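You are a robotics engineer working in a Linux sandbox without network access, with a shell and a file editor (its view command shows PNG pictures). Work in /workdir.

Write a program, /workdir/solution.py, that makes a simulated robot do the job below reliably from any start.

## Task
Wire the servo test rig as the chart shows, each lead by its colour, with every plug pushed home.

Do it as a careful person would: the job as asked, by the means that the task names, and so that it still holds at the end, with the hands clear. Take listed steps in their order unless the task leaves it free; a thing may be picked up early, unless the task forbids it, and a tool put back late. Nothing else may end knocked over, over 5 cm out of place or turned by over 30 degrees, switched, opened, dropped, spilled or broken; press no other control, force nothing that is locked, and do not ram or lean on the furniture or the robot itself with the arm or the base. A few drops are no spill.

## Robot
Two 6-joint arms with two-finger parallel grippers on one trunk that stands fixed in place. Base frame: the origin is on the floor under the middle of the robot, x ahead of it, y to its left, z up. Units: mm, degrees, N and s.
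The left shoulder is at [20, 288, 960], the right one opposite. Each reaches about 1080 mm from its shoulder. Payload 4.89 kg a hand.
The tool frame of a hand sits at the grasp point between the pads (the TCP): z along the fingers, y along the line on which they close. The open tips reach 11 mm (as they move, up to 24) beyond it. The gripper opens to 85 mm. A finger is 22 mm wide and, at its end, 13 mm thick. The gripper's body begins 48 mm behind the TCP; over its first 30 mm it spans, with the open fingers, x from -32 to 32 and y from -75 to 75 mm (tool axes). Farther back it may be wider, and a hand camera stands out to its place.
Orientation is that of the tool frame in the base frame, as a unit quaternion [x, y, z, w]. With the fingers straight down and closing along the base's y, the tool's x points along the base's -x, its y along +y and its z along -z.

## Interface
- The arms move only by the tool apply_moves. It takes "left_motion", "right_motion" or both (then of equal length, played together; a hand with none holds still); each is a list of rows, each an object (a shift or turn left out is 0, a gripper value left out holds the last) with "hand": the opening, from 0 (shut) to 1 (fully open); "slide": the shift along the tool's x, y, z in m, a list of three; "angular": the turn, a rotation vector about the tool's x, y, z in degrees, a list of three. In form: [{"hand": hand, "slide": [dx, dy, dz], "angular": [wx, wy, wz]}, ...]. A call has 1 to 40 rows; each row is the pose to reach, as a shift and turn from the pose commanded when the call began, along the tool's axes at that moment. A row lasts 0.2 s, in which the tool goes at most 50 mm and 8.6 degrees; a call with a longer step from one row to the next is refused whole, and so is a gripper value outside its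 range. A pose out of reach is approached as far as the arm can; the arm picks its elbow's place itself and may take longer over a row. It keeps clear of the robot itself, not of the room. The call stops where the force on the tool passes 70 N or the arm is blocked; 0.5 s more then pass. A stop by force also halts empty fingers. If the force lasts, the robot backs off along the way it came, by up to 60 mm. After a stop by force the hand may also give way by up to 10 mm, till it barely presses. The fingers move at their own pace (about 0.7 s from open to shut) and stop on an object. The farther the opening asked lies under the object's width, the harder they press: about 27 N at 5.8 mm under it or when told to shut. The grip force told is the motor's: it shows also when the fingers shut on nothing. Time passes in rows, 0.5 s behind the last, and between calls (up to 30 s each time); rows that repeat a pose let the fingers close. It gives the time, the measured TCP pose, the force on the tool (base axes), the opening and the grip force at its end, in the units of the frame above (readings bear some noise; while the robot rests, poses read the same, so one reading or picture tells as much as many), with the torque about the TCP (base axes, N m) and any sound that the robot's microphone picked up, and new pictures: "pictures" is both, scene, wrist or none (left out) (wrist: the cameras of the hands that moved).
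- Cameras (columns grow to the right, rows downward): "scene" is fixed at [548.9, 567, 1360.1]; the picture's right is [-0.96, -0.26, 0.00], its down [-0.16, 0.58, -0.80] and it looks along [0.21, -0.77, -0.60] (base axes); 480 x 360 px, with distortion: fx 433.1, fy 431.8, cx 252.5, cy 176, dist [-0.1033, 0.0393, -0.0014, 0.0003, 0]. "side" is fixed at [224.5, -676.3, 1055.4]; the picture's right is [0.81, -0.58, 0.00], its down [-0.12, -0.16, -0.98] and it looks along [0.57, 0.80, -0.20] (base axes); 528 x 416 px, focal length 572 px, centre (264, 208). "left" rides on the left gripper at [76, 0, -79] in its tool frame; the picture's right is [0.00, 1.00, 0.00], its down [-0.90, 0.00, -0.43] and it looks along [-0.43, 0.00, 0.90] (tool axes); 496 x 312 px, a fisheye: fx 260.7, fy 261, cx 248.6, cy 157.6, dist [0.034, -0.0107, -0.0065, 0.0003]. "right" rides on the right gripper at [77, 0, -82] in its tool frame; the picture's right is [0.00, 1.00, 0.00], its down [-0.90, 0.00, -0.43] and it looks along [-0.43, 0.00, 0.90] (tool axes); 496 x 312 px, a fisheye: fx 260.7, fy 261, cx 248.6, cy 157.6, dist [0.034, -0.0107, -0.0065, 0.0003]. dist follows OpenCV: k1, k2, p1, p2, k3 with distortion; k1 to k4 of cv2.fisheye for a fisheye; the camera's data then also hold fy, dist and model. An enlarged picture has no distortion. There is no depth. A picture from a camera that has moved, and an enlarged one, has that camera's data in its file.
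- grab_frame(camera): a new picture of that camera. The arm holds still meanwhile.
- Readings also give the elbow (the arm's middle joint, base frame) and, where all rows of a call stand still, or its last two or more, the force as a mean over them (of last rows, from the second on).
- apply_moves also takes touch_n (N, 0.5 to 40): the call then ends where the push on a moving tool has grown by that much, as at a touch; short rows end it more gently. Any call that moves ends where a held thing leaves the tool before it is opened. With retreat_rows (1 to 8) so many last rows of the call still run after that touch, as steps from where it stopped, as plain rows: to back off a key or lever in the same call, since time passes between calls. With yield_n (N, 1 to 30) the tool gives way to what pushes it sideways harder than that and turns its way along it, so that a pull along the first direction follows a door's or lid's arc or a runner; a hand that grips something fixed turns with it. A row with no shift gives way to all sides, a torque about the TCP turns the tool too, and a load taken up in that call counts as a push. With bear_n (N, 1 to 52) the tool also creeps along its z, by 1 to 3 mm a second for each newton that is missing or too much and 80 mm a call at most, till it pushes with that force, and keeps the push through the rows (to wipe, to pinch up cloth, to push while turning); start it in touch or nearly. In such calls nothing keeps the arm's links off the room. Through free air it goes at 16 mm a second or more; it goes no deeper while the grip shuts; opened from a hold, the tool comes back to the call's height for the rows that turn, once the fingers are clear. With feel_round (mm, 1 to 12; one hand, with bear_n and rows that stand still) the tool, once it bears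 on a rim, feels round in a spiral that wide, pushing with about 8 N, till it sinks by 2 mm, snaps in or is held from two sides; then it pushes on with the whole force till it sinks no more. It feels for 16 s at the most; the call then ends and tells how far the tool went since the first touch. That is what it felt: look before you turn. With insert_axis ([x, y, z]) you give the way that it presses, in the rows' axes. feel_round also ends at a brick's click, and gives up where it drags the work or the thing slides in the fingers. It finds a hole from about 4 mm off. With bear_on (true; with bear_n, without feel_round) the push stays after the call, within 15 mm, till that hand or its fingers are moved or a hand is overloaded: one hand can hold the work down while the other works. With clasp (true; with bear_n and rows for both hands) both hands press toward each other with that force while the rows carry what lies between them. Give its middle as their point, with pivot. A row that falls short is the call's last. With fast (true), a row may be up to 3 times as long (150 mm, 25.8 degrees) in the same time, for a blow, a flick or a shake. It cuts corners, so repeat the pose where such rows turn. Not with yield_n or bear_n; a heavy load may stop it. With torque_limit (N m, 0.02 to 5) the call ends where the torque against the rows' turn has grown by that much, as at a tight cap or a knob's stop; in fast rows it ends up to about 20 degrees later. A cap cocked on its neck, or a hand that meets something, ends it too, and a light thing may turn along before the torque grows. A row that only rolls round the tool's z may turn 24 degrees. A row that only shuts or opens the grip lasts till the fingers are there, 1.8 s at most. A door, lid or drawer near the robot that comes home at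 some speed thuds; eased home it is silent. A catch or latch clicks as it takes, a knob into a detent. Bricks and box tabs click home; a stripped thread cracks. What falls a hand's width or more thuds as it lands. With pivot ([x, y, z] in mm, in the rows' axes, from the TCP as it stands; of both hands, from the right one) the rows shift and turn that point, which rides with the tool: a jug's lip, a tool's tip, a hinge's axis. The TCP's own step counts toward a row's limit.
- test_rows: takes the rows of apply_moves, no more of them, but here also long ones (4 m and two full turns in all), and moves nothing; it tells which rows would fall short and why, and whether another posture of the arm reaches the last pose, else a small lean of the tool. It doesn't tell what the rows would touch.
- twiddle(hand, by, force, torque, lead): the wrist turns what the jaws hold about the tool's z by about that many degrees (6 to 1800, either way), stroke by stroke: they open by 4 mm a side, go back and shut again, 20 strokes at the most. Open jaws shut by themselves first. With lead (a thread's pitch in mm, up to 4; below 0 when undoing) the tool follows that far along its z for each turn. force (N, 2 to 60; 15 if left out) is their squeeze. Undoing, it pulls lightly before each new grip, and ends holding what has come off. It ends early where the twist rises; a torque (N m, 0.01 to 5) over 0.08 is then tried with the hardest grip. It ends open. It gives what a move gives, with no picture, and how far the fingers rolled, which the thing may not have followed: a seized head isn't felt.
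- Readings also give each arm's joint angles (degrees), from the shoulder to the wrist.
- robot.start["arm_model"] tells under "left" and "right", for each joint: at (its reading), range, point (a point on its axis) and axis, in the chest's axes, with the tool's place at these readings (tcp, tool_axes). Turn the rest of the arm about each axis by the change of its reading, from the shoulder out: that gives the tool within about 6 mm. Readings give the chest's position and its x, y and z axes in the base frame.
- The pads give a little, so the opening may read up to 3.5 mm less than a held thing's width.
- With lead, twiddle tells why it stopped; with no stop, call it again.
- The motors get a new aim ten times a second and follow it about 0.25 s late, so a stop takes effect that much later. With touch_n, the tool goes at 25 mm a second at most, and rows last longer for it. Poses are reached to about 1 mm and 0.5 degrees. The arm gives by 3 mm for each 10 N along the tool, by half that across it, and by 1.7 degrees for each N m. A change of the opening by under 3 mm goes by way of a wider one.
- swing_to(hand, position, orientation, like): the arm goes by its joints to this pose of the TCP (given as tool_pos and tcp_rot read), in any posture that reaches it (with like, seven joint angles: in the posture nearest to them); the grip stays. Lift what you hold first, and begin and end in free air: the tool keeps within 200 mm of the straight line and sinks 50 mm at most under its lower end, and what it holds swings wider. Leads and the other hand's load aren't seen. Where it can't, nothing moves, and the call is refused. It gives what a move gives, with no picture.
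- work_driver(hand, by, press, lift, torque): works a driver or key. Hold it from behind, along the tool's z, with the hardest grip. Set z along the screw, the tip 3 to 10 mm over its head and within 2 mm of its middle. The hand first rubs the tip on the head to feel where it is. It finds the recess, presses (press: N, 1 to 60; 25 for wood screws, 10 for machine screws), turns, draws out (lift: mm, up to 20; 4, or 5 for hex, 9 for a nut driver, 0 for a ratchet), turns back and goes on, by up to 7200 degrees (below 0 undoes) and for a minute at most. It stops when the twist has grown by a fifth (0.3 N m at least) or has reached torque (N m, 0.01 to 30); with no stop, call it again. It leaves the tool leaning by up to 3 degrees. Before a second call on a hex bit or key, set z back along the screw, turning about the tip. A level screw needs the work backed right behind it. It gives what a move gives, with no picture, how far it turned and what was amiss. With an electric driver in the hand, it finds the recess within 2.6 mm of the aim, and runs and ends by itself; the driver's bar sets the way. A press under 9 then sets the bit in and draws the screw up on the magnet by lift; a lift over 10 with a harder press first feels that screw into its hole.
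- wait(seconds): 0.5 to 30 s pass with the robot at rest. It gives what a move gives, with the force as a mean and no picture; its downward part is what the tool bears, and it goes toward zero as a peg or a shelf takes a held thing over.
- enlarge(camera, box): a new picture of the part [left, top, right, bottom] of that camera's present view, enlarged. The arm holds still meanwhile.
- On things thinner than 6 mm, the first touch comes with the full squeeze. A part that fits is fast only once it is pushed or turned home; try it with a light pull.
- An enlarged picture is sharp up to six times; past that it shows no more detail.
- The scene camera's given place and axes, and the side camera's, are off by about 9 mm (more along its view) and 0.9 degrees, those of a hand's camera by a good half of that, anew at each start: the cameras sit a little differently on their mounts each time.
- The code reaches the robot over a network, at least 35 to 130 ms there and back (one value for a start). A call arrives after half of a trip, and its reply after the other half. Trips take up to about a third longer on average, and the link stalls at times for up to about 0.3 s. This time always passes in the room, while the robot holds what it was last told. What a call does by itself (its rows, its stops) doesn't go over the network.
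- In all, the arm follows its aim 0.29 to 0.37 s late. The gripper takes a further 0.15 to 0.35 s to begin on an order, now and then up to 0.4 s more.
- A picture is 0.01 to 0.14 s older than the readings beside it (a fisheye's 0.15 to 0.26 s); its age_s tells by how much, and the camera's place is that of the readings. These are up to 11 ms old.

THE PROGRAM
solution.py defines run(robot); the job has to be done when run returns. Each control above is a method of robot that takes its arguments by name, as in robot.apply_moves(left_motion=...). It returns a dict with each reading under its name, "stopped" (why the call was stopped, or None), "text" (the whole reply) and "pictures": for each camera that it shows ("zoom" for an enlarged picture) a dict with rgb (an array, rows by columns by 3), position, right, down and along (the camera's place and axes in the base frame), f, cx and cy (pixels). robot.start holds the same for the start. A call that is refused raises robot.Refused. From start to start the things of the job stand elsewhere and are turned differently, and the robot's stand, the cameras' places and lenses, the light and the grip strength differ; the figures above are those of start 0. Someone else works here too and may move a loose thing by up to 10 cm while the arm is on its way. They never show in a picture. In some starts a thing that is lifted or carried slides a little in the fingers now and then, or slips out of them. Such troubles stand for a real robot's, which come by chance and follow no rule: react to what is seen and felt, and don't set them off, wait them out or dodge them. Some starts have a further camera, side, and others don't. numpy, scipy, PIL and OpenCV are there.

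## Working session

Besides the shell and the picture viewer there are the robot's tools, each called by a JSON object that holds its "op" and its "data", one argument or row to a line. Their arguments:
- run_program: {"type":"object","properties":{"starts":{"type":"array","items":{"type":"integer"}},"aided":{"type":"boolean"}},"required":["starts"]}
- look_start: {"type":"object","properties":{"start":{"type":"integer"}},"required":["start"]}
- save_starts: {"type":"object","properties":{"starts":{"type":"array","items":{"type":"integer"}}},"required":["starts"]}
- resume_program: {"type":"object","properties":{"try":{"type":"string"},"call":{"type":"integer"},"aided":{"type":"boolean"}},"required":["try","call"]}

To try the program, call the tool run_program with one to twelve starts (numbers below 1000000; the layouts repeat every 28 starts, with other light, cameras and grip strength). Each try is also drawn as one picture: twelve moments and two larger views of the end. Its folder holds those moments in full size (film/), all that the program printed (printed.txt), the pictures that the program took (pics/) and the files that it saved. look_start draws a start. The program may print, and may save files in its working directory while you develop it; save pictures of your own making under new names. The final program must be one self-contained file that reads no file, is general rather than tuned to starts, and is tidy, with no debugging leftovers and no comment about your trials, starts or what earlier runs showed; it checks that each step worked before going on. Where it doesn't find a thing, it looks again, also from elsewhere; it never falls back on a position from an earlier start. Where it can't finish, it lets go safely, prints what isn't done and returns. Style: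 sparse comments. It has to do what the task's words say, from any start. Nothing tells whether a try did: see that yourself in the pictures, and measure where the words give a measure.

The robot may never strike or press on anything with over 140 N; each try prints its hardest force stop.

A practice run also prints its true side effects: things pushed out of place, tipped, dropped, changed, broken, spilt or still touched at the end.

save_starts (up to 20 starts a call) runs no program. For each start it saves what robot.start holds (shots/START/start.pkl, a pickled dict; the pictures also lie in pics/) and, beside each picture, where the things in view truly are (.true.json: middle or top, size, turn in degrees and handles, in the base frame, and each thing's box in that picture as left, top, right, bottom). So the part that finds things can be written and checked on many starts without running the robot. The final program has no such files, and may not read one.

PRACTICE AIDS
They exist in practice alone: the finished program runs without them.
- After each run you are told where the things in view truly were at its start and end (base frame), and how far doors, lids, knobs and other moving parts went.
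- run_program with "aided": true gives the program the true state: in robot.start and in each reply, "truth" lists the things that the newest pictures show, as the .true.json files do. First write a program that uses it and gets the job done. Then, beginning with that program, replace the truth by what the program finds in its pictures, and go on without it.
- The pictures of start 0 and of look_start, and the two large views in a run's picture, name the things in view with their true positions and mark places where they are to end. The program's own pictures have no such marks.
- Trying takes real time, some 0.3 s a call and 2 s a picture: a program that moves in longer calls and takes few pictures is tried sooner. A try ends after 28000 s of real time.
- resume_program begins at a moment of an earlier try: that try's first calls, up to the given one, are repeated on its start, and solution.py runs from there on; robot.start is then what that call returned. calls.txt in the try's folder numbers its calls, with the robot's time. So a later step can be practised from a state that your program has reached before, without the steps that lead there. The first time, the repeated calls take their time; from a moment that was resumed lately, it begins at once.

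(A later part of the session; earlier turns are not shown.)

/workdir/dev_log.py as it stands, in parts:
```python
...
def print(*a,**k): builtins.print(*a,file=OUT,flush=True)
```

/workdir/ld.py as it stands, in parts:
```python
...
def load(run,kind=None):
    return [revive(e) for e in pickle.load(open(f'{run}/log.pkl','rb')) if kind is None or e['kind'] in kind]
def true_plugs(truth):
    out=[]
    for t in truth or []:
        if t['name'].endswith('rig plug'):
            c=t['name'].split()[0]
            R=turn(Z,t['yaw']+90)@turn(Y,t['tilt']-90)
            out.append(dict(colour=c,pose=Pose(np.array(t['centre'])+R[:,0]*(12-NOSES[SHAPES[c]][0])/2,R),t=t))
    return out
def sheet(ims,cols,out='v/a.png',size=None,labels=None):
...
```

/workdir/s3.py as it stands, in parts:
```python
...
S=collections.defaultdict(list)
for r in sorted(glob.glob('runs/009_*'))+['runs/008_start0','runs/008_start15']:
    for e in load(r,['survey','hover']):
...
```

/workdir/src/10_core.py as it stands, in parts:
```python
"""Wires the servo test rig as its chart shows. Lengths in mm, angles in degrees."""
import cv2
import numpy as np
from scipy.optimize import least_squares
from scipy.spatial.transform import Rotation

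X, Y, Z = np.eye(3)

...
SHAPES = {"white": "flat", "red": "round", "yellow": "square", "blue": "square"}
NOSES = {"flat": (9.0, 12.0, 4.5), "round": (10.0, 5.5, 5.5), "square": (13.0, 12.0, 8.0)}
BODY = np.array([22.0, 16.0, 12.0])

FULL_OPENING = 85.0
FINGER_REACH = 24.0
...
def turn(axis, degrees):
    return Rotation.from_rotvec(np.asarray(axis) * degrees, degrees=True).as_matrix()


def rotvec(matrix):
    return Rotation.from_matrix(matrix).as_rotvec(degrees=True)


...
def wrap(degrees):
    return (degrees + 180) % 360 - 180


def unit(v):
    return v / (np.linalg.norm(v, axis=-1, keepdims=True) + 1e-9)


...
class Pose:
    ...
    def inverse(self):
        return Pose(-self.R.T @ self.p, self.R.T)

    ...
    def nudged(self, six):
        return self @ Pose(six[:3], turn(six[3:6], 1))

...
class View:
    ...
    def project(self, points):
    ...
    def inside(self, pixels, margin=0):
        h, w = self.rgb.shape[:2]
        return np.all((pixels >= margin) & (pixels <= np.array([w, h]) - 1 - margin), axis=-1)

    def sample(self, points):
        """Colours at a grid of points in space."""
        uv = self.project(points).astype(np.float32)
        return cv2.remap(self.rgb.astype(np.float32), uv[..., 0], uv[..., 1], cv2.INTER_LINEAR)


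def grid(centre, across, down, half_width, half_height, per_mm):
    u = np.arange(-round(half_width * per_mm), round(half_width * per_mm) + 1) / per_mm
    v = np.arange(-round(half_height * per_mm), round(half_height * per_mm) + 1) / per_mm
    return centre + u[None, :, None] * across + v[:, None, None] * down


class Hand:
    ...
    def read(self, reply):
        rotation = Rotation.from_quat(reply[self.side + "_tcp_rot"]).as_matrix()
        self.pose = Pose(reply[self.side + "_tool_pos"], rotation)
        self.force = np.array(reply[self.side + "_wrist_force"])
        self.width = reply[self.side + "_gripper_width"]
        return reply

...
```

```bash
cd /workdir && cat > src/40_plugs.py <<'E'


# ---------------------------------------------------------------- plugs in pictures
# A plug's frame: origin amid its body, x towards the nose, z up when it lies flat.

def tints(rgb):
    """How much each pixel has of each lead's colour; a lead stands out by about 1."""
    logs = np.log(rgb.astype(np.float32) + 6)
    warm, cool = logs[..., 0] - logs[..., 1], logs[..., 2] - logs[..., 1]
    grey = (abs(warm) < 0.2) & (abs(cool) < 0.15)
    if grey.any():
        warm, cool = warm - np.median(warm[grey]), cool - np.median(cool[grey])
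    glare = np.clip((rgb[..., :2].min(axis=-1) - 225) / 25, 0, 1).astype(np.float32)
    return {"red": warm / 1.2, "yellow": -cool * (0.85 + 0.6 * glare), "blue": cool / 0.6,
            "white": logs.min(axis=-1) / 0.35}


def disc(diameter):
    return cv2.getStructuringElement(cv2.MORPH_ELLIPSE, (int(diameter) | 1,) * 2)


def tail_radius(x):
    return np.interp(x, [-23.5, -23, -11], [2.0, 2.75, 3.75])


def on_plug(points, margin=0.0):
    """Whether points in a plug's frame lie in its body or in the start of its cable."""
    x, y, z = np.moveaxis(points, -1, 0)
    body = np.linalg.norm(np.maximum(abs(points) - BODY / 2 + ROUNDING, 0), axis=-1) < ROUNDING + margin
    return body | (x < -10) & (x > -34) & (np.hypot(y, z) < tail_radius(x) + margin)


class Plan:
    """A picture laid out on a level plane, one cell to the mm."""

    def __init__(self, view, centre, half_length, half_width):
        self.view = view
        self.points = grid(centre, Y, X, half_width, half_length, 1)
        self.seen = view.inside(view.project(self.points), 1)
        self.shares = {}
        for colour, low in (("red", 0.3), ("yellow", 0.33), ("blue", 0.48)):
            self.shares[colour] = np.clip((view.sample(self.points, colour) - low) / 0.25, 0, 1) * self.seen
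        self.coloured = sum(self.shares.values()) > 0.3
        self.light = view.sample(self.points, "white")
        self.shares["white"] = self.whiteness(23)

    def whiteness(self, size):
        """What is brighter than its surroundings, has no colour and is narrower than `size`."""
        dull = self.coloured | ~self.seen
        around = cv2.blur(self.light * ~dull, (25, 25)) / (cv2.blur(np.float32(~dull), (25, 25)) + 1e-3)
        light = np.where(cv2.dilate(np.uint8(dull), disc(3)), around, self.light)
        light = cv2.morphologyEx(light, cv2.MORPH_CLOSE, disc(3))
        raised = np.minimum(light, self.light) - cv2.morphologyEx(light, cv2.MORPH_OPEN, disc(size))
        return np.clip((raised - 0.15) / 0.35, 0, 1) * ~dull

    def plugs(self, colour, most):
        """The places and headings that look most like a plug, with their scores."""
        share, flat = np.float32(self.shares[colour]), grid(np.zeros(3), Y, X, 32, 32, 1)
        scores = []
        for yaw in range(0, 360, 10):
            local = flat @ turn(Z, yaw)
            body = on_plug(local) & (local[..., 0] > -11)
            tail = on_plug(local) & (local[..., 0] < -16)
            round_it = on_plug(local, 7) & ~on_plug(local, 3.5) & (local[..., 0] > -30)
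            template = 0.8 * body / body.sum() + 0.2 * tail / tail.sum() - 0.9 * round_it / round_it.sum()
            scores.append(cv2.filter2D(share, -1, cv2.GaussianBlur(np.float32(template), (0, 0), 1),
                                       borderType=cv2.BORDER_CONSTANT))
        scores, found = np.array(scores), []
        for _ in range(most):
            k, v, u = np.unravel_index(np.argmax(scores), scores.shape)
            found.append((scores[k, v, u], Pose(self.points[v, u], turn(Z, 10 * k))))
            scores[:, np.linalg.norm(self.points - self.points[v, u], axis=-1) < 14] = -1
        return found


def outline(eye):
    """Points on a plug's silhouette and their outward normals; all in the plug's frame."""
    core, points, normals = BODY / 2 - ROUNDING, [], []
    for along in range(3):
        i, j = (along + 1) % 3, (along + 2) % 3
        for a, b in ((1, 1), (1, -1), (-1, 1), (-1, -1)):
            corner = a * core[i] * AXES[i] + b * core[j] * AXES[j]
            if (a * (eye - corner)[i] > 0) != (b * (eye - corner)[j] > 0):
                normal = unit(np.cross(AXES[along], eye - corner))
                normal *= np.sign(normal @ corner)
                for t in np.arange(-core[along], core[along] + 0.1):
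                    points.append(corner + ROUNDING * normal + t * AXES[along])
                    normals.append(normal)
    for normal in np.outer((1, -1), unit(np.cross(X, eye))):
        for x in np.arange(-22.0, -11):
            points.append(x * X + tail_radius(x) * normal)
            normals.append(normal)
    points, normals = np.array(points), np.array(normals)
    rays = (points + 0.8 * normals)[:, None] + np.arange(-30, 30)[:, None] * unit(eye - points)[:, None]
    free = ~on_plug(rays).any(axis=1)
    return points[free], normals[free]


def fit_plug(views, colour, guess, spread, reaches=(4, 2.5, 1.5, 1)):
    """Lays a plug's silhouette on the pictures, letting it stray from `guess` by about `spread`.

    Returns its pose and the share of the silhouette that the pictures bear out."""
    change = np.zeros(6)
    for reach in reaches:
        pose, edges = guess.nudged(change), []
        for view in views:
            points, normals = outline(pose.inverse()(view.pose.p))
            offsets = np.arange(-reach - 2, reach + 2.01, 0.1)
            profiles = view.sample(pose(points[:, None] + offsets[:, None] * normals[:, None]), colour)
            blur = max(0.25, 0.7 * np.linalg.norm(view.pose.p - pose.p) / view.picture["f"])
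            fall = -gaussian_filter1d(profiles, blur / 0.1, axis=1, order=1) * 25 * blur
            best = np.argmax(np.tanh(fall) * np.exp(-0.5 * (offsets / reach) ** 2) * (abs(offsets) <= reach), axis=1)
            for _ in range(5):
                near = np.clip(best[:, None] + [-1, 0, 1], 0, len(offsets) - 1)
                best = near[np.arange(len(best)), np.take_along_axis(fall, near, 1).argmax(axis=1)]
            strength = np.clip(fall[np.arange(len(best)), best] / 0.35, 0, 1)
            edges.append((points, pose(points + offsets[best, None] * normals), normals @ pose.R.T, strength))
        points, seen, normals, strength = (np.concatenate(part) for part in zip(*edges))

        def gaps(six):
            return np.sum((guess.nudged(six)(points) - seen) * normals, axis=1)

        def misfit(six):
            softened = np.sign(gaps(six)) * np.sqrt(np.log1p((gaps(six) / (0.25 * reach)) ** 2))
            return np.concatenate([0.6 * strength * softened, six / spread])

        change = least_squares(misfit, change, x_scale=spread, max_nfev=15).x
    return guess.nudged(change), np.mean(strength * (abs(gaps(change)) < 0.6))
E
python3 - <<'E'
s=open('/workdir/src/10_core.py').read()
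s=s.replace("from scipy.optimize","from scipy.ndimage import gaussian_filter1d\nfrom scipy.optimize")
s=s.replace("X, Y, Z = np.eye(3)","X, Y, Z = AXES = np.eye(3)")
s=s.replace("BODY = np.array([22.0, 16.0, 12.0])\n","BODY = np.array([22.0, 16.0, 12.0])\nROUNDING = 1.5\n")
s=s.replace('''    def sample(self, points):
        """Colours at a grid of points in space."""
        uv = self.project(points).astype(np.float32)
        return cv2.remap(self.rgb.astype(np.float32), uv[..., 0], uv[..., 1], cv2.INTER_LINEAR)
''','''    @cached_property
    def tints(self):
        return tints(cv2.GaussianBlur(self.rgb, (0, 0), 0.3 + self.picture["f"] / 1500))

    def sample(self, points, colour=None):
        """The picture, or its tint of one colour, at a grid of points in space."""
        uv = self.project(points).astype(np.float32)
        image = np.float32(self.tints[colour] if colour else self.rgb)
        return cv2.remap(image, uv[..., 0], uv[..., 1], cv2.INTER_LINEAR, borderMode=cv2.BORDER_REPLICATE)
''')
s=s.replace("import cv2\n","from functools import cached_property\n\nimport cv2\n")
open('/workdir/src/10_core.py','w').write(s)
E
cat > e1.py <<'E'
from ld import *
import time
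ims=[];lab=[];T=[];Fp=[]
for r in sorted(glob.glob('runs/009_*'))+['runs/008_start0','runs/008_start15']:
    for n,e in enumerate(load(r,['survey'])):
        v=e['view']; rig=e['rig']; t0=time.time()
        yc=120 if e['side']=='left' else -130
        pl=Plan(v,rig([-135,yc,-24]),140,175)
        tp=[q for q in true_plugs(e['truth']) if q['pose'].p[2]<765]
        bad=False
        for c in SHAPES:
            fs=[(s,P) for s,P in pl.plugs(c,3) if s>0.25 and P.p[0]<rig.p[0]-8]
            fs=[(s,)+fit_plug([v],c,P,np.array([4,4,1,5,5,10.])) for s,P in fs]
            used=set()
            for q in tp:
                if q['colour']!=c or abs(q['pose'].p[1]-rig.p[1]-yc)>150: continue
                d=[np.linalg.norm((f[1].p-q['pose'].p)[:2]) for f in fs]
                if not d or min(d)>8: print('MISS',r,n,c,q['pose'].p,q['pose'].yaw,q['t']['tilt']);bad=True;continue
                i=int(np.argmin(d));used.add(i);f=fs[i]
                T.append([list(SHAPES).index(c),f[0],f[2],*(f[1].p-q['pose'].p),wrap(f[1].yaw-q['pose'].yaw)])
                if abs(T[-1][-1])>10 or min(d)>3: print('OFF',r,n,c,np.round(T[-1],2));bad=True
            for i,f in enumerate(fs):
                if i not in used and abs(f[1].p[1]-rig.p[1]-yc)<145:
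                    Fp.append([list(SHAPES).index(c),f[0],f[2]])
                    if f[0]>0.35 and f[2]>0.35: print('FP',r,n,c,round(f[0],2),round(f[2],2),f[1].p-rig.p)
        if bad or n in(0,5): 
            S=pl.shares; im=np.dstack([S['red']+S['yellow']+S['white'],S['yellow']+S['white']+0.4*S['blue'],S['blue']+S['white']])*255
            ims.append(np.hstack([v.sample(pl.points),im]));lab.append(f'{r[-8:]} {n}')
print(time.time()-t0)
T=np.array(T);Fp=np.array(Fp)
np.set_printoptions(precision=2)
for k,c in enumerate(SHAPES):
    a=T[T[:,0]==k]; print(c,len(a),'score',np.percentile(a[:,1],[0,5,50]),'q',np.percentile(a[:,2],[0,5,50]),'err',a[:,3:].mean(0),a[:,3:].std(0))
    b=Fp[Fp[:,0]==k]; print('   fp',len(b),b[:,1:].max(0) if len(b) else '')
sheet(ims[:18],3,size=(640,256),labels=lab)
E
python3 e1.py
```

```text
FP runs/009_start10 0 yellow 0.62 0.45 [ -65.9 -107.8  -23.8]
FP runs/009_start10 1 yellow 0.6 0.44 [ -72.4 -109.6  -24. ]
FP runs/009_start10 2 white 0.6 0.4 [-271.  -127.4  -24.1]
FP runs/009_start10 2 yellow 0.44 0.38 [ -17.6 -109.4  -24. ]
FP runs/009_start10 5 white 0.84 0.46 [-70.9 259.3 -23.9]
FP runs/009_start10 5 red 0.62 0.42 [-56.8  -1.2 -24.1]
FP runs/009_start10 6 white 0.85 0.49 [-73.9 258.6 -23.9]
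FP runs/009_start10 6 red 0.62 0.41 [-54.4   1.  -24. ]
FP runs/009_start10 7 white 0.84 0.44 [-75.5 259.5 -24.1]
FP runs/009_start10 8 white 0.85 0.43 [-72.4 259.4 -23.9]
FP runs/009_start10 9 white 0.84 0.44 [-70.9 259.  -23.9]
FP runs/009_start10 9 white 0.78 0.39 [-53.7  78.4 -24. ]
FP runs/009_start13 1 yellow 0.6 0.44 [-101.5 -122.5  -23.7]
FP runs/009_start13 3 yellow 0.66 0.47 [ -93.8 -133.1  -23.7]
FP runs/009_start13 4 yellow 0.43 0.43 [ -28.6 -105.9  -24.2]
FP runs/009_start13 4 blue 0.59 0.37 [-11.  -94.8 -24. ]
FP runs/009_start13 5 white 0.8 0.43 [-73.4 258.9 -23.8]
FP runs/009_start13 5 red 0.57 0.35 [-76.6  15.5 -24.2]
FP runs/009_start13 6 white 0.79 0.41 [-74.  258.6 -23.9]
FP runs/009_start13 7 white 0.73 0.46 [-73.7 259.  -23.9]
FP runs/009_start13 8 white 0.78 0.45 [-77.1 258.9 -23.9]
FP runs/009_start13 8 red 0.62 0.36 [-108.9   59.1  -24. ]
FP runs/009_start13 9 white 0.76 0.39 [-74.4 258.8 -24.1]
FP runs/009_start21 0 red 0.63 0.76 [-55.7 -10.6 -23.7]
FP runs/009_start21 1 red 0.62 0.48 [-60.6 -10.4 -23.9]
FP runs/009_start21 2 red 0.63 0.45 [-61.6 -10.5 -23.9]
FP runs/009_start21 2 yellow 0.57 0.37 [-172.4  -62.5  -23.7]
FP runs/009_start21 3 red 0.63 0.49 [-60.7 -10.5 -23.8]
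FP runs/009_start21 4 red 0.63 0.44 [-62.5 -10.4 -23.9]
FP runs/009_start21 5 white 0.82 0.38 [-81.3 259.1 -24.1]
FP runs/009_start21 5 red 0.65 0.5 [-63.8  57.2 -23.8]
FP runs/009_start21 6 white 0.85 0.44 [-79.4 258.5 -23.8]
FP runs/009_start21 6 red 0.64 0.46 [-64.2  56.6 -23.8]
FP runs/009_start21 7 white 0.8 0.47 [-81.3 259.  -24.1]
FP runs/009_start21 7 red 0.62 0.46 [-64.9  59.2 -23.8]
FP runs/009_start21 8 white 0.83 0.38 [-81.3 259.5 -24.2]
FP runs/009_start21 9 white 0.83 0.39 [-81.3 258.7 -24.2]
FP runs/009_start24 0 yellow 0.63 0.37 [ -62.  -101.3  -23.8]
FP runs/009_start24 1 yellow 0.61 0.42 [-97.3 -41.9 -24. ]
FP runs/009_start24 3 yellow 0.46 0.4 [ -17.7 -108.3  -24. ]
FP runs/009_start24 4 yellow 0.44 0.4 [ -17.  -108.3  -23.9]
FP runs/009_start24 5 white 0.69 0.45 [-75.2 258.8 -23.9]
FP runs/009_start24 5 red 0.62 0.47 [-100.9   10.1  -24. ]
FP runs/009_start24 6 white 0.74 0.44 [-72.9 259.2 -24. ]
MISS runs/009_start24 7 white [774.5 139.1 748. ] 5.0 90
FP runs/009_start24 7 white 0.74 0.46 [-77.1 258.8 -23.9]
FP runs/009_start24 8 white 0.69 0.43 [-74.7 259.1 -23.8]
FP runs/009_start24 9 white 0.73 0.4 [-76.9 259.3 -24. ]
FP runs/009_start27 0 yellow 0.62 0.54 [-109.5  -56.8  -23.7]
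FP runs/009_start27 0 blue 0.62 0.37 [ -60.9 -137.9  -23.9]
FP runs/009_start27 1 yellow 0.6 0.52 [-110.9  -56.8  -23.7]
FP runs/009_start27 1 blue 0.61 0.9 [ -50.9 -206.6  -23.5]
FP runs/009_start27 2 yellow 0.62 0.54 [-109.7  -56.8  -23.7]
FP runs/009_start27 3 red 0.62 0.37 [-84.4   4.4 -24.2]
FP runs/009_start27 3 yellow 0.63 0.35 [-118.6 -125.9  -24. ]
FP runs/009_start27 4 red 0.64 0.42 [-83.4   9.4 -24.1]
FP runs/009_start27 4 yellow 0.49 0.41 [-48.6 -53.3 -24.2]
FP runs/009_start27 5 white 0.85 0.43 [-72.  258.9 -23.8]
FP runs/009_start7 0 blue 0.6 0.38 [ -60.5 -198.4  -24. ]
FP runs/009_start7 1 yellow 0.65 0.43 [-76.7 -99.8 -23.8]
FP runs/009_start7 2 yellow 0.66 0.43 [ -76.1 -100.   -23.7]
FP runs/009_start7 2 blue 0.62 0.42 [ -64.  -262.7  -23.9]
FP runs/009_start7 3 yellow 0.65 0.51 [-74.9 -99.8 -23.7]
FP runs/009_start7 4 yellow 0.42 0.36 [ -15.4 -109.4  -24. ]
FP runs/009_start7 5 red 0.65 0.49 [-47.2  46.3 -23.8]
MISS runs/009_start7 6 white [725.5 188.9 748. ] -3.0000000000000004 90
FP runs/009_start7 6 white 0.79 0.42 [-71.5 259.  -24.1]
FP runs/009_start7 6 red 0.67 0.5 [-47.5  46.1 -23.8]
MISS runs/009_start7 7 white [721.5 121.9 748. ] -2.0 90
FP runs/009_start7 7 white 0.79 0.47 [-72.2 259.7 -24. ]
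FP runs/009_start7 9 white 0.8 0.43 [-72.3 259.1 -24. ]
FP runs/009_start9 0 yellow 0.69 0.45 [ -42.4 -102.8  -23.6]
FP runs/009_start9 1 white 0.46 0.39 [-89.8 -56.7 -24.2]
FP runs/009_start9 1 yellow 0.68 0.42 [ -44.2 -103.6  -23.7]
FP runs/009_start9 5 white 0.86 0.4 [-75.8 259.  -24. ]
FP runs/009_start9 8 white 0.83 0.37 [-71.8 258.9 -24.1]
FP runs/009_start9 9 white 0.86 0.5 [-75.9 258.6 -24. ]
FP runs/008_start0 0 yellow 0.69 0.9 [-37.5 -99.  -24. ]
FP runs/008_start0 1 yellow 0.66 0.41 [ -44.8 -101.2  -23.9]
FP runs/008_start0 2 blue 0.56 0.92 [ -90.8 -266.1  -23.8]
FP runs/008_start0 3 blue 0.57 0.36 [ -93.  -255.1  -24. ]
FP runs/008_start0 5 white 0.83 0.44 [-77.8 259.2 -24.1]
FP runs/008_start0 5 red 0.64 0.38 [-35.6  95.5 -24.1]
FP runs/008_start0 6 white 0.82 0.37 [-76.6 259.  -24.1]
FP runs/008_start0 6 red 0.62 0.38 [-53.4  35.  -24.1]
FP runs/008_start0 7 white 0.81 0.41 [-77.6 259.5 -24. ]
FP runs/008_start0 8 white 0.82 0.35 [-76.4 259.3 -24.2]
FP runs/008_start15 0 yellow 0.64 0.45 [-78.8 -66.9 -23.8]
FP runs/008_start15 0 blue 0.58 0.49 [-111.4 -247.5  -23.8]
FP runs/008_start15 1 blue 0.57 0.6 [-108.9 -247.7  -23.8]
FP runs/008_start15 4 yellow 0.44 0.37 [ -17.  -110.2  -24. ]
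FP runs/008_start15 5 white 0.83 0.43 [-77.1 258.3 -24.1]
FP runs/008_start15 6 white 0.83 0.43 [-76.7 258.5 -24.1]
OFF runs/008_start15 7 white [ 0.   0.8  0.5  0.1 -4.2 -0.2 -6.9]
FP runs/008_start15 7 white 0.81 0.53 [-73.8 258.1 -23.9]
FP runs/008_start15 8 white 0.84 0.51 [-75.7 258.7 -24.1]
FP runs/008_start15 9 white 0.83 0.46 [-75.3 258.7 -23.9]
1.8447105884552002
white 46 score [0.72 0.81 0.92] q [0.5  0.82 0.93] err [-0.43 -0.22 -0.26 -0.25] [0.66 0.97 0.27 1.22]
   fp 60 [0.86 0.53]
red 70 score [0.68 0.9  0.94] q [0.57 0.7  0.85] err [-0.6  -0.01 -0.2   0.01] [0.77 0.8  0.34 1.04]
   fp 83 [0.67 0.76]
yellow 49 score [0.81 0.88 0.96] q [0.61 0.66 0.87] err [-1.01  0.05 -0.03  0.25] [0.54 0.88 0.52 1.62]
   fp 47 [0.69 0.9 ]
blue 49 score [0.89 0.9  0.93] q [0.84 0.86 0.93] err [-1.42  0.12  0.1  -0.2 ] [0.56 0.67 0.32 0.54]
   fp 45 [0.62 0.92]
```

View /workdir/v/a.png

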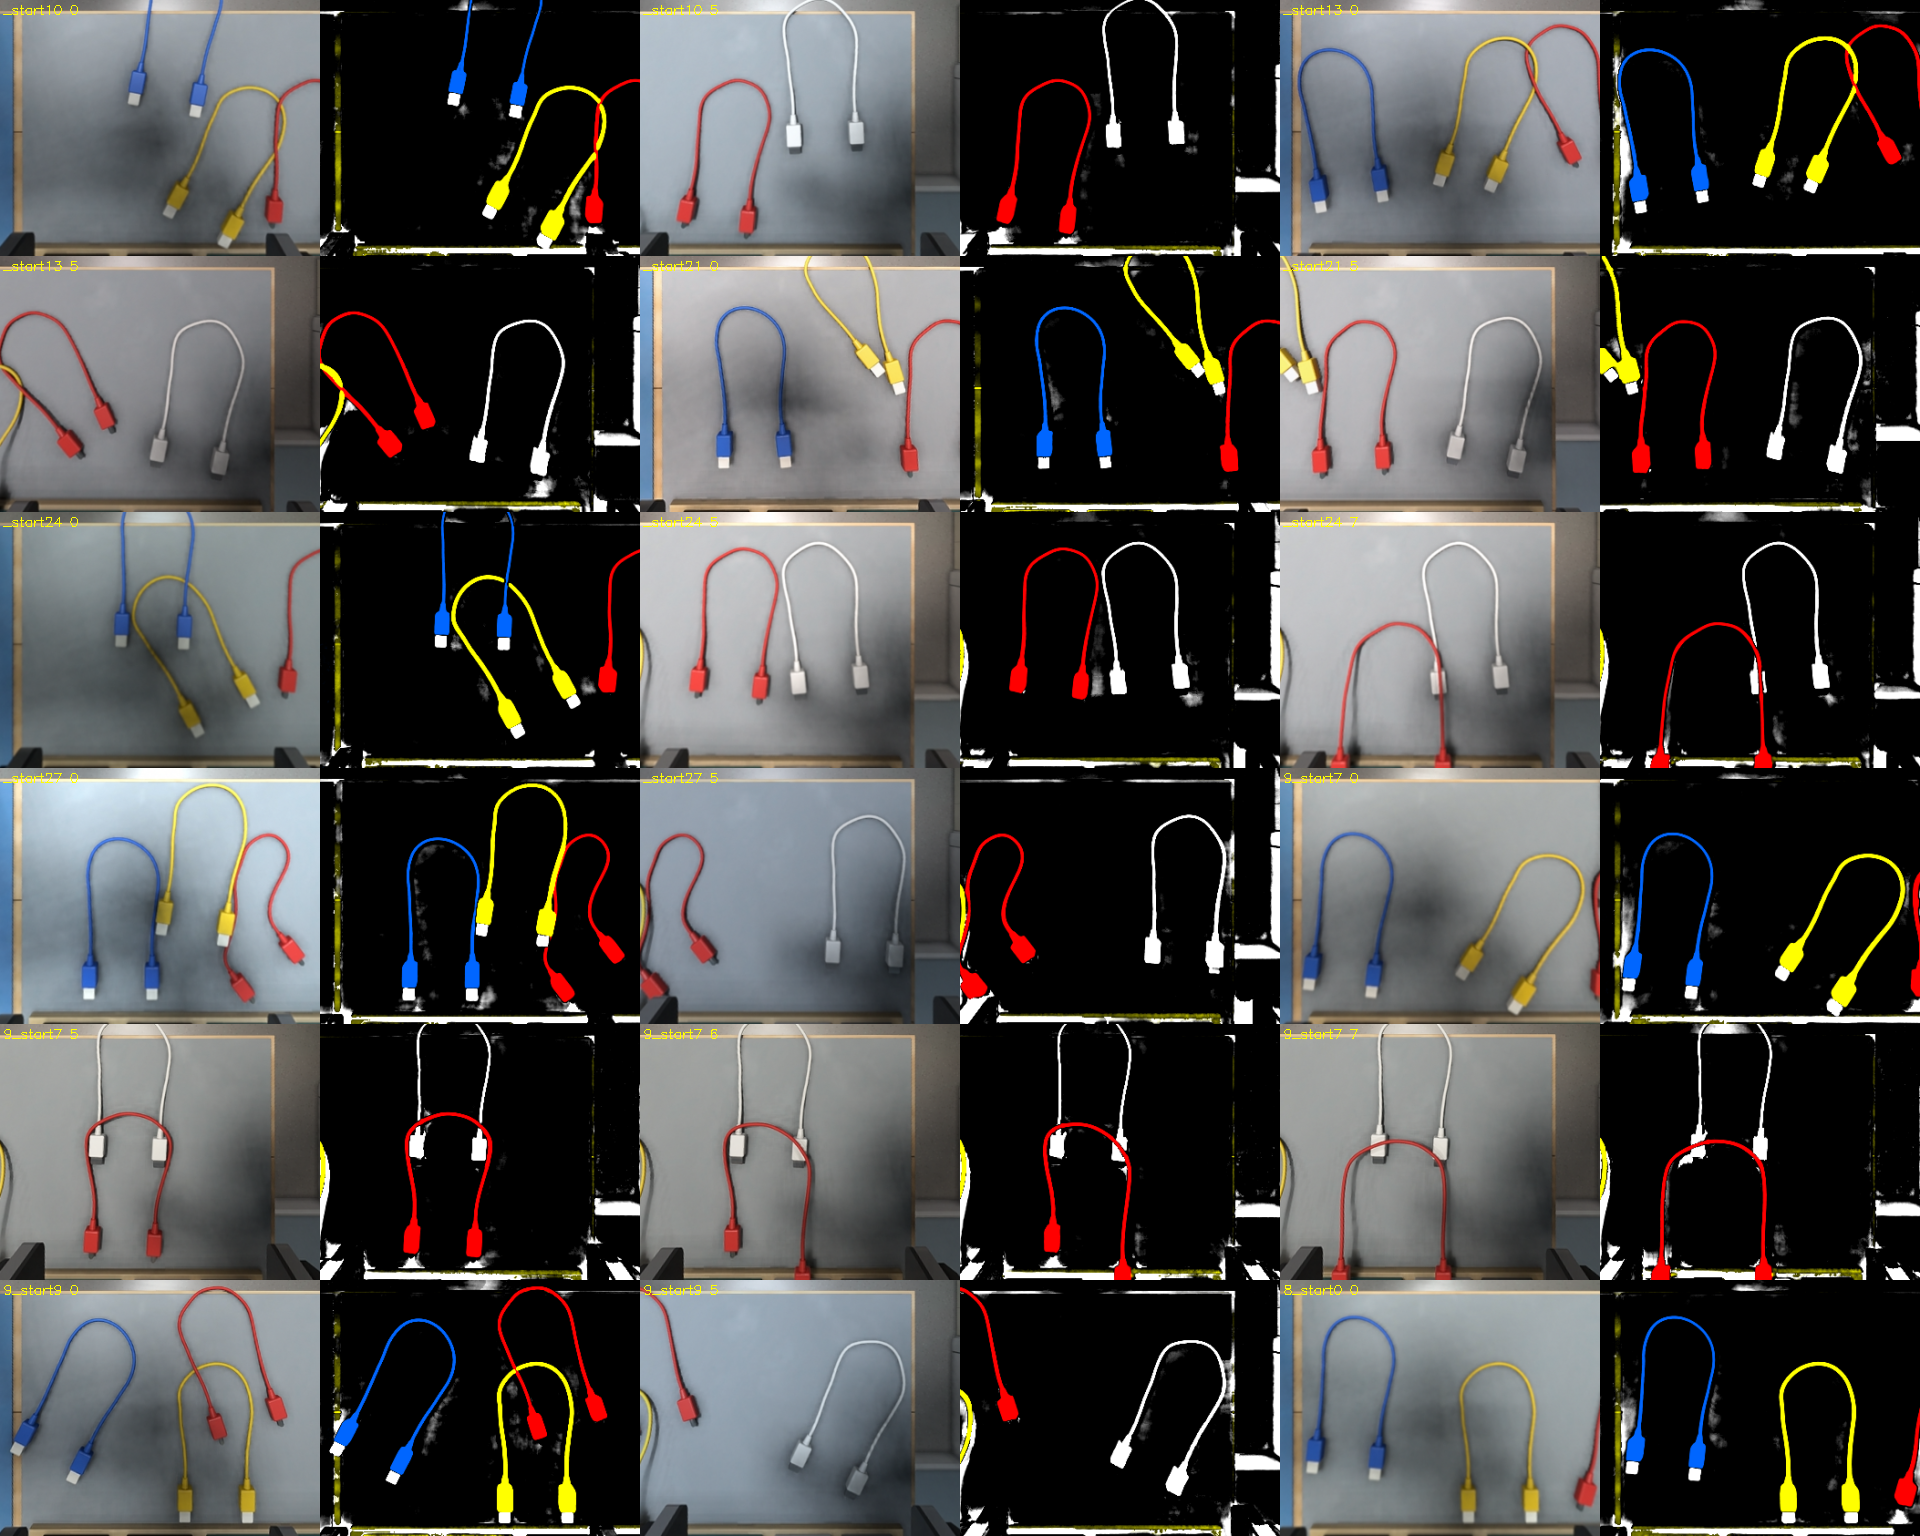

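```bash
cd /workdir && cat > e2.py <<'E'
from ld import *
import time,sys
ims=[];lab=[];T=[]
def draw(v,P,im):
    pts,_=outline(P.inverse()(v.pose.p))
    for u in v.project(P(pts)): cv2.circle(im,(int(u[0]*8),int(u[1]*8)),10,(0,255,0),-1,cv2.LINE_AA,3)
rng=np.random.default_rng(0)
for r in sorted(glob.glob('runs/009_*')):
    L=load(r,['hover'])
    for a,b in zip(L[::2],L[1::2]):
        c=b['colour']; tp=min((q for q in true_plugs(b['truth']) if q['colour']==c),key=lambda q:np.linalg.norm(q['pose'].p-b['guess'].p))
        G=Pose(tp['pose'].p*[1,1,0]+[0,0,b['rig'].p[2]-24],turn(Z,tp['pose'].yaw)).nudged(rng.normal(size=6)*[1.2,1.2,0,0,0,3])
        t0=time.time()
        P,q=fit_plug([a['view'],b['view']],c,G,np.array([3,3,1.,5,5,8]))
        d=tp['pose'].inverse()@P
        T.append([list(SHAPES).index(c),q,*d.p,*rotvec(d.R)])
        print(r[-7:],c,np.round(T[-1][1:],2),tp['t']['tilt'])
        im=b['view'].rgb.copy();draw(b['view'],P,im);ims.append(im[70:430,70:430]);lab.append(r[-7:]+' %.2f'%q)
print(time.time()-t0)
T=np.array(T);np.set_printoptions(precision=2)
for k,c in enumerate(SHAPES):
    a=T[T[:,0]==k]; print(c,np.median(a[:,1:],axis=0),a[:,1:].std(0))
sheet(ims[:24],6,size=320,labels=lab)
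E
python3 e2.py
```

```text
start10 yellow [ 0.9 -1.1  0.5 -0.5  1.4 -1.9  0.8] 90
start10 yellow [ 0.9 -0.7  0.1 -0.8 -2.3 -0.1  0.1] 90
start10 blue [ 0.8  0.   0.1 -0.8 -1.1 -2.  -0.2] 90
start10 blue [ 0.9 -0.6 -0.5 -1.1  0.4 -1.3  0. ] 90
start10 red [ 0.9  1.1  0.2 -1.2 -0.8 -3.3  0.6] 90
start10 red [ 0.9  1.2  0.8 -1.4  0.6 -1.2  0.1] 90
start10 white [ 0.8  0.3  0.5 -0.4  0.9 -0.5  0.5] 90
start10 white [ 0.9  0.6 -0.2 -0.5 -0.4 -0.1  0.3] 90
start13 blue [ 0.9  0.2  0.6 -0.7  0.5 -2.7 -0.4] 90
start13 blue [ 0.9 -1.   0.5  0.1  0.4 -3.4 -0.4] 90
start13 yellow [ 0.9  0.3  0.  -0.8  0.9 -3.9  0.5] 90
start13 yellow [ 0.9  0.9 -0.1 -1.2 -2.8 -4.2 -1.2] 90
start13 white [ 0.9 -0.2  0.   0.4  0.1 -0.1  0.2] 90
start13 white [ 0.9  0.1  0.3  0.7  0.  -1.   0.2] 90
start13 red [ 0.9  0.9 -0.2 -1.   0.   1.1  0.3] 88
start13 red [ 0.9  1.4  0.2 -1.   0.4 -3.4 -0.2] 90
start21 blue [ 0.9  0.  -0.1 -0.7 -0.3 -2.6  0.1] 90
start21 blue [ 0.9 -0.  -0.6  0.1 -0.4 -0.8 -0.2] 90
start21 yellow [ 0.9  0.8  0.1 -1.7  2.1 -3.7  0.7] 90
start21 yellow [ 0.9  0.7 -0.1 -2.3  0.8 -1.5  0.6] 90
start21 white [ 0.9 -1.2 -0.5  0.  -0.  -2.3 -0.3] 90
start21 red [ 0.9  0.4  0.1 -1.7 -1.2 -2.   0.5] 90
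start21 red [ 0.9  0.8 -0.7 -1.9  0.1 -1.4  0.3] 90
start21 white [ 0.9 -1.1 -0.5  0.6  0.  -2.1  0.7] 90
start24 yellow [ 0.9 -0.2  0.6 -1.3 -0.1 -3.6  0.3] 90
start24 yellow [ 0.9 -0.7  0.5 -1.7  0.2 -3.2  0.1] 90
start24 blue [ 0.9 -0.5  1.1 -0.6  1.  -0.5  0.4] 90
start24 blue [ 0.9 -1.4 -0.8 -0.2  0.4 -2.7  0.2] 90
start24 red [ 0.9  0.3  0.7 -1.1 -0.  -1.7 -0.1] 90
start24 red [ 0.9 -0.6  0.4 -1.3  0.8 -2.1  0.4] 90
start24 white [ 0.9 -1.5  0.3  0.3  0.1 -3.6 -0. ] 90
start24 white [ 0.9 -0.5  0.5  0.2  0.1 -3.  -0.4] 90
start27 blue [ 0.9 -1.   1.   0.3 -2.6 -1.9 -0.4] 90
start27 blue [ 0.9 -0.6  1.1 -0.9 -0.2 -3.7 -0.1] 90
start27 yellow [ 0.9 -0.4  1.1 -0.9  1.4 -3.4  1. ] 90
start27 yellow [ 0.8 -0.4  0.5 -0.7  0.8 -3.5 -0.1] 90
start27 red [ 0.8  1.4 -0.  -1.5  0.1 -0.4 -0.4] 90
_start7 yellow [ 0.9  0.2  0.1 -2.  -1.3 -2.7 -0.5] 90
_start7 blue [ 0.9 -0.8  0.  -0.8  0.5 -3.2  0. ] 90
_start7 blue [ 0.9 -0.6  0.4 -1.3  1.  -0.8 -0.5] 90
_start7 yellow [ 0.9 -0.3  0.6 -2.   0.6 -2.2  0.1] 90
_start7 red [ 0.9  1.2  0.5 -1.6 -0.1 -0.7 -0.1] 90
_start7 red [ 0.9  1.4  0.3 -2.  -0.7 -1.   0.3] 90
_start7 white [ 0.9 -1.   1.   0.6 -0.1 -1.4 -0.7] 90
_start7 white [ 0.9 -1.4  0.2  0.5 -0.3 -0.5 -0.6] 90
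_start9 yellow [ 0.9  0.3  0.1 -2.1  0.2 -0.9  0.6] 90
_start9 yellow [ 0.9 -0.7 -0.3 -0.8 -3.1 -0.  -0.2] 90
_start9 blue [ 0.9  0.2 -0.8 -1.4 -0.6 -2.4  0.2] 90
_start9 blue [ 0.9  0.2 -0.2 -0.6  0.1 -1.5 -0. ] 90
_start9 white [ 0.9 -1.4 -0.3  0.9  0.2 -1.9  0.2] 90
_start9 white [ 0.9 -2.  -0.   0.9  0.4 -2.4  0.1] 90
_start9 red [ 0.9  0.   0.7 -1.2 -0.2  1.3 -0.2] 89
_start9 red [ 0.8 -0.3  0.3 -1.3  0.1 -0.7 -0.3] 90
0.14969325065612793
white [ 0.93 -1.08  0.12  0.42  0.07 -1.66  0.12] [0.03 0.8  0.43 0.44 0.34 1.1  0.41]
red [ 0.92  0.93  0.28 -1.33  0.04 -1.24  0.05] [0.05 0.65 0.39 0.32 0.53 1.37 0.32]
yellow [ 0.93 -0.23  0.11 -1.29  0.41 -2.92  0.23] [0.03 0.61 0.35 0.59 1.58 1.34 0.56]
blue [ 0.91 -0.51  0.07 -0.7   0.25 -2.23 -0.08] [0.02 0.51 0.65 0.49 0.9  0.99 0.26]
```

View /workdir/v/a.png

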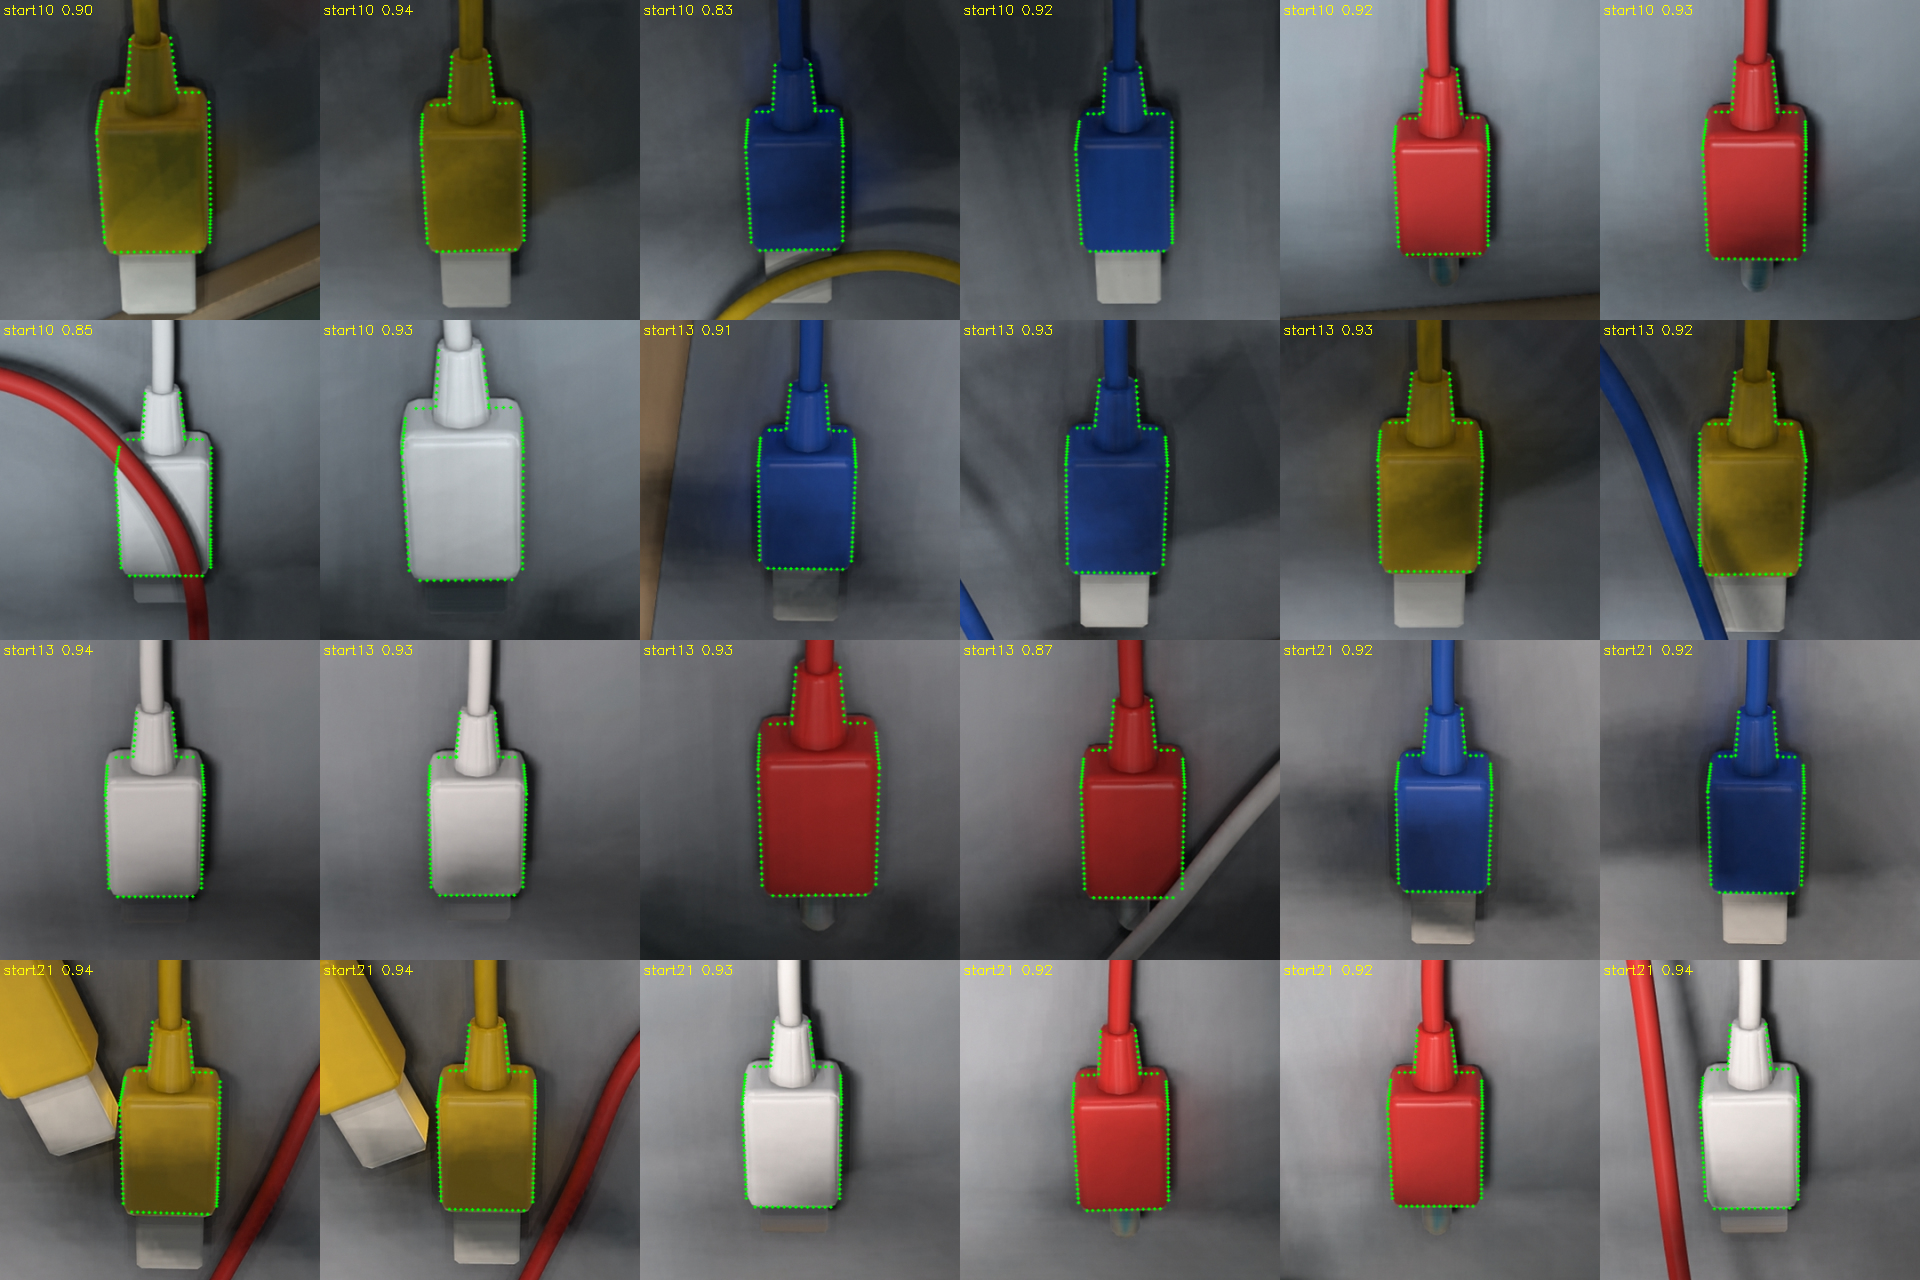

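```bash
cd /workdir && cat > e3.py <<'E'
import ld
from ld import *
import collections
R=collections.defaultdict(list)
def measure(v,c,P,tag):
    pts,nor=outline(P.inverse()(v.pose.p)); off=np.arange(-3,3.01,0.05)
    prof=v.sample(P(pts[:,None]+off[:,None]*nor[:,None]),c)
    blur=max(0.25,0.7*np.linalg.norm(v.pose.p-P.p)/v.picture['f'])
    fall=-gaussian_filter1d(prof,blur/0.05,axis=1,order=1); o=off[fall.argmax(1)]
    g={'front':(nor[:,0]>0.6),'rear':(nor[:,0]<-0.6)&(abs(pts[:,1])>4.5),'L':(nor[:,1]>0.8)&(pts[:,0]>-9),'R':(nor[:,1]<-0.8)&(pts[:,0]>-9),
       't0':(pts[:,0]<-19),'t1':(pts[:,0]<-14)&(pts[:,0]>-17.5)}
    m={k:np.median(o[s]) for k,s in g.items() if s.any()}
    if len(m)==6: R[tag,c].append([m['front'],m['rear'],m['front']+m['rear'],m['L']+m['R'],np.mean(o[g['t0']]),np.mean(o[g['t1']])])
for r in sorted(glob.glob('runs/009_*')):
    for e in load(r,['hover','survey']):
        for q in true_plugs(e['truth']):
            P=q['pose'];c=q['colour']
            if q['t']['tilt']!=90 or P.p[2]>749: continue
            if e['kind']=='hover' and np.linalg.norm(P.p-e['guess'].p)>3: continue
            if e['kind']=='survey' and (np.linalg.norm((P.p-e['view'].pose.p)[:2])>110): continue
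            F,_=fit_plug([e['view']],c,P,np.array([0.01,2,0.01,0.01,0.01,2]))
            measure(e['view'],c,F,e['kind'])
np.set_printoptions(precision=2)
for k,a in sorted(R.items()): print(k,len(a),'front rear len width t0 t1',np.median(a,axis=0))
E
python3 e3.py
```

```text
('hover', 'blue') 28 front rear len width t0 t1 [-0.58  1.66  1.11 -0.35  0.02  0.52]
('hover', 'red') 22 front rear len width t0 t1 [-0.01  1.02  1.05 -0.4  -0.09 -0.04]
('hover', 'white') 24 front rear len width t0 t1 [-0.43  1.59  1.19 -0.05  0.13  0.28]
('hover', 'yellow') 28 front rear len width t0 t1 [-0.84  1.85  1.   -0.6  -0.09 -0.  ]
('survey', 'blue') 12 front rear len width t0 t1 [-1.35  1.77  0.34 -0.3   0.3   0.51]
('survey', 'white') 9 front rear len width t0 t1 [-0.78 -0.18 -0.9  -0.45 -0.17 -0.04]
('survey', 'yellow') 5 front rear len width t0 t1 [-1.    1.62  0.7   0.55  0.49  0.79]
```

```bash
cd /workdir && python3 - <<'E'
s=open('src/10_core.py').read()
s=s.replace("BODY = np.array([22.0, 16.0, 12.0])\nROUNDING = 1.5","BODY = np.array([23.0, 16.0, 12.0])\nROUNDING = 1.0")
s=s.replace('''NOSES = {"flat": (9.0, 12.0, 4.5), "round": (10.0, 5.5, 5.5), "square": (13.0, 12.0, 8.0)}''','''NOSES = {"flat": 9.0, "round": 10.0, "square": 13.0}''')
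s=s.replace("ROUNDING = 1.0","FRONT = BODY[0] / 2\nROUNDING = 1.0")
open('src/10_core.py','w').write(s)
s=open('src/40_plugs.py').read()
s=s.replace("[-23.5, -23, -11]","[-23, -22.5, -FRONT]").replace("np.arange(-22.0, -11)","np.arange(-21.5, -FRONT)")
s=s.replace('''return {"red": warm / 1.2, "yellow": -cool * (0.85 + 0.6 * glare), "blue": cool / 0.6,''','''return {"red": np.tanh(warm / 1.3) / 0.75, "yellow": np.tanh(-cool / 1.3) * (1.25 + 0.7 * glare),
            "blue": cool / 0.6,''')
open('src/40_plugs.py','w').write(s)
s=open('ld.py').read()
s=s.replace("R[:,0]*(12-NOSES[SHAPES[c]][0])/2","R[:,0]*((12-NOSES[SHAPES[c]])/2-0.85)")
open('ld.py','w').write(s)
E
python3 e3.py; python3 e2.py | tail -4
```

```text
('hover', 'blue') 28 front rear len width t0 t1 [-0.48  0.32 -0.11 -0.35 -0.03  0.41]
('hover', 'red') 22 front rear len width t0 t1 [ 0.15 -0.26 -0.09 -0.23 -0.05 -0.03]
('hover', 'white') 24 front rear len width t0 t1 [-0.35  0.26 -0.04 -0.1   0.07  0.24]
('hover', 'yellow') 28 front rear len width t0 t1 [-0.65  0.59 -0.11 -0.36  0.03  0.16]
('survey', 'blue') 12 front rear len width t0 t1 [-1.15  0.51 -0.54 -0.4   0.23  0.39]
('survey', 'white') 9 front rear len width t0 t1 [-0.55 -0.8  -2.03 -0.45 -0.23 -0.1 ]
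('survey', 'yellow') 5 front rear len width t0 t1 [-0.8   0.6  -0.13  0.57  0.52  0.75]
white [ 1.   -0.14  0.11 -0.51 -0.1   0.07  0.09] [0.04 0.73 0.42 0.35 0.16 0.75 0.4 ]
red [ 0.99  1.31  0.31 -1.39  0.22 -0.75  0.26] [0.05 0.64 0.4  0.31 0.74 1.51 0.38]
yellow [ 1.   -0.06  0.17 -1.1   0.07 -0.52  0.06] [0.04 0.59 0.31 0.48 1.04 1.24 0.3 ]
blue [ 0.98  0.19  0.08 -1.3   0.08 -0.28 -0.09] [0.03 0.43 0.64 0.54 0.96 1.59 0.33]
```

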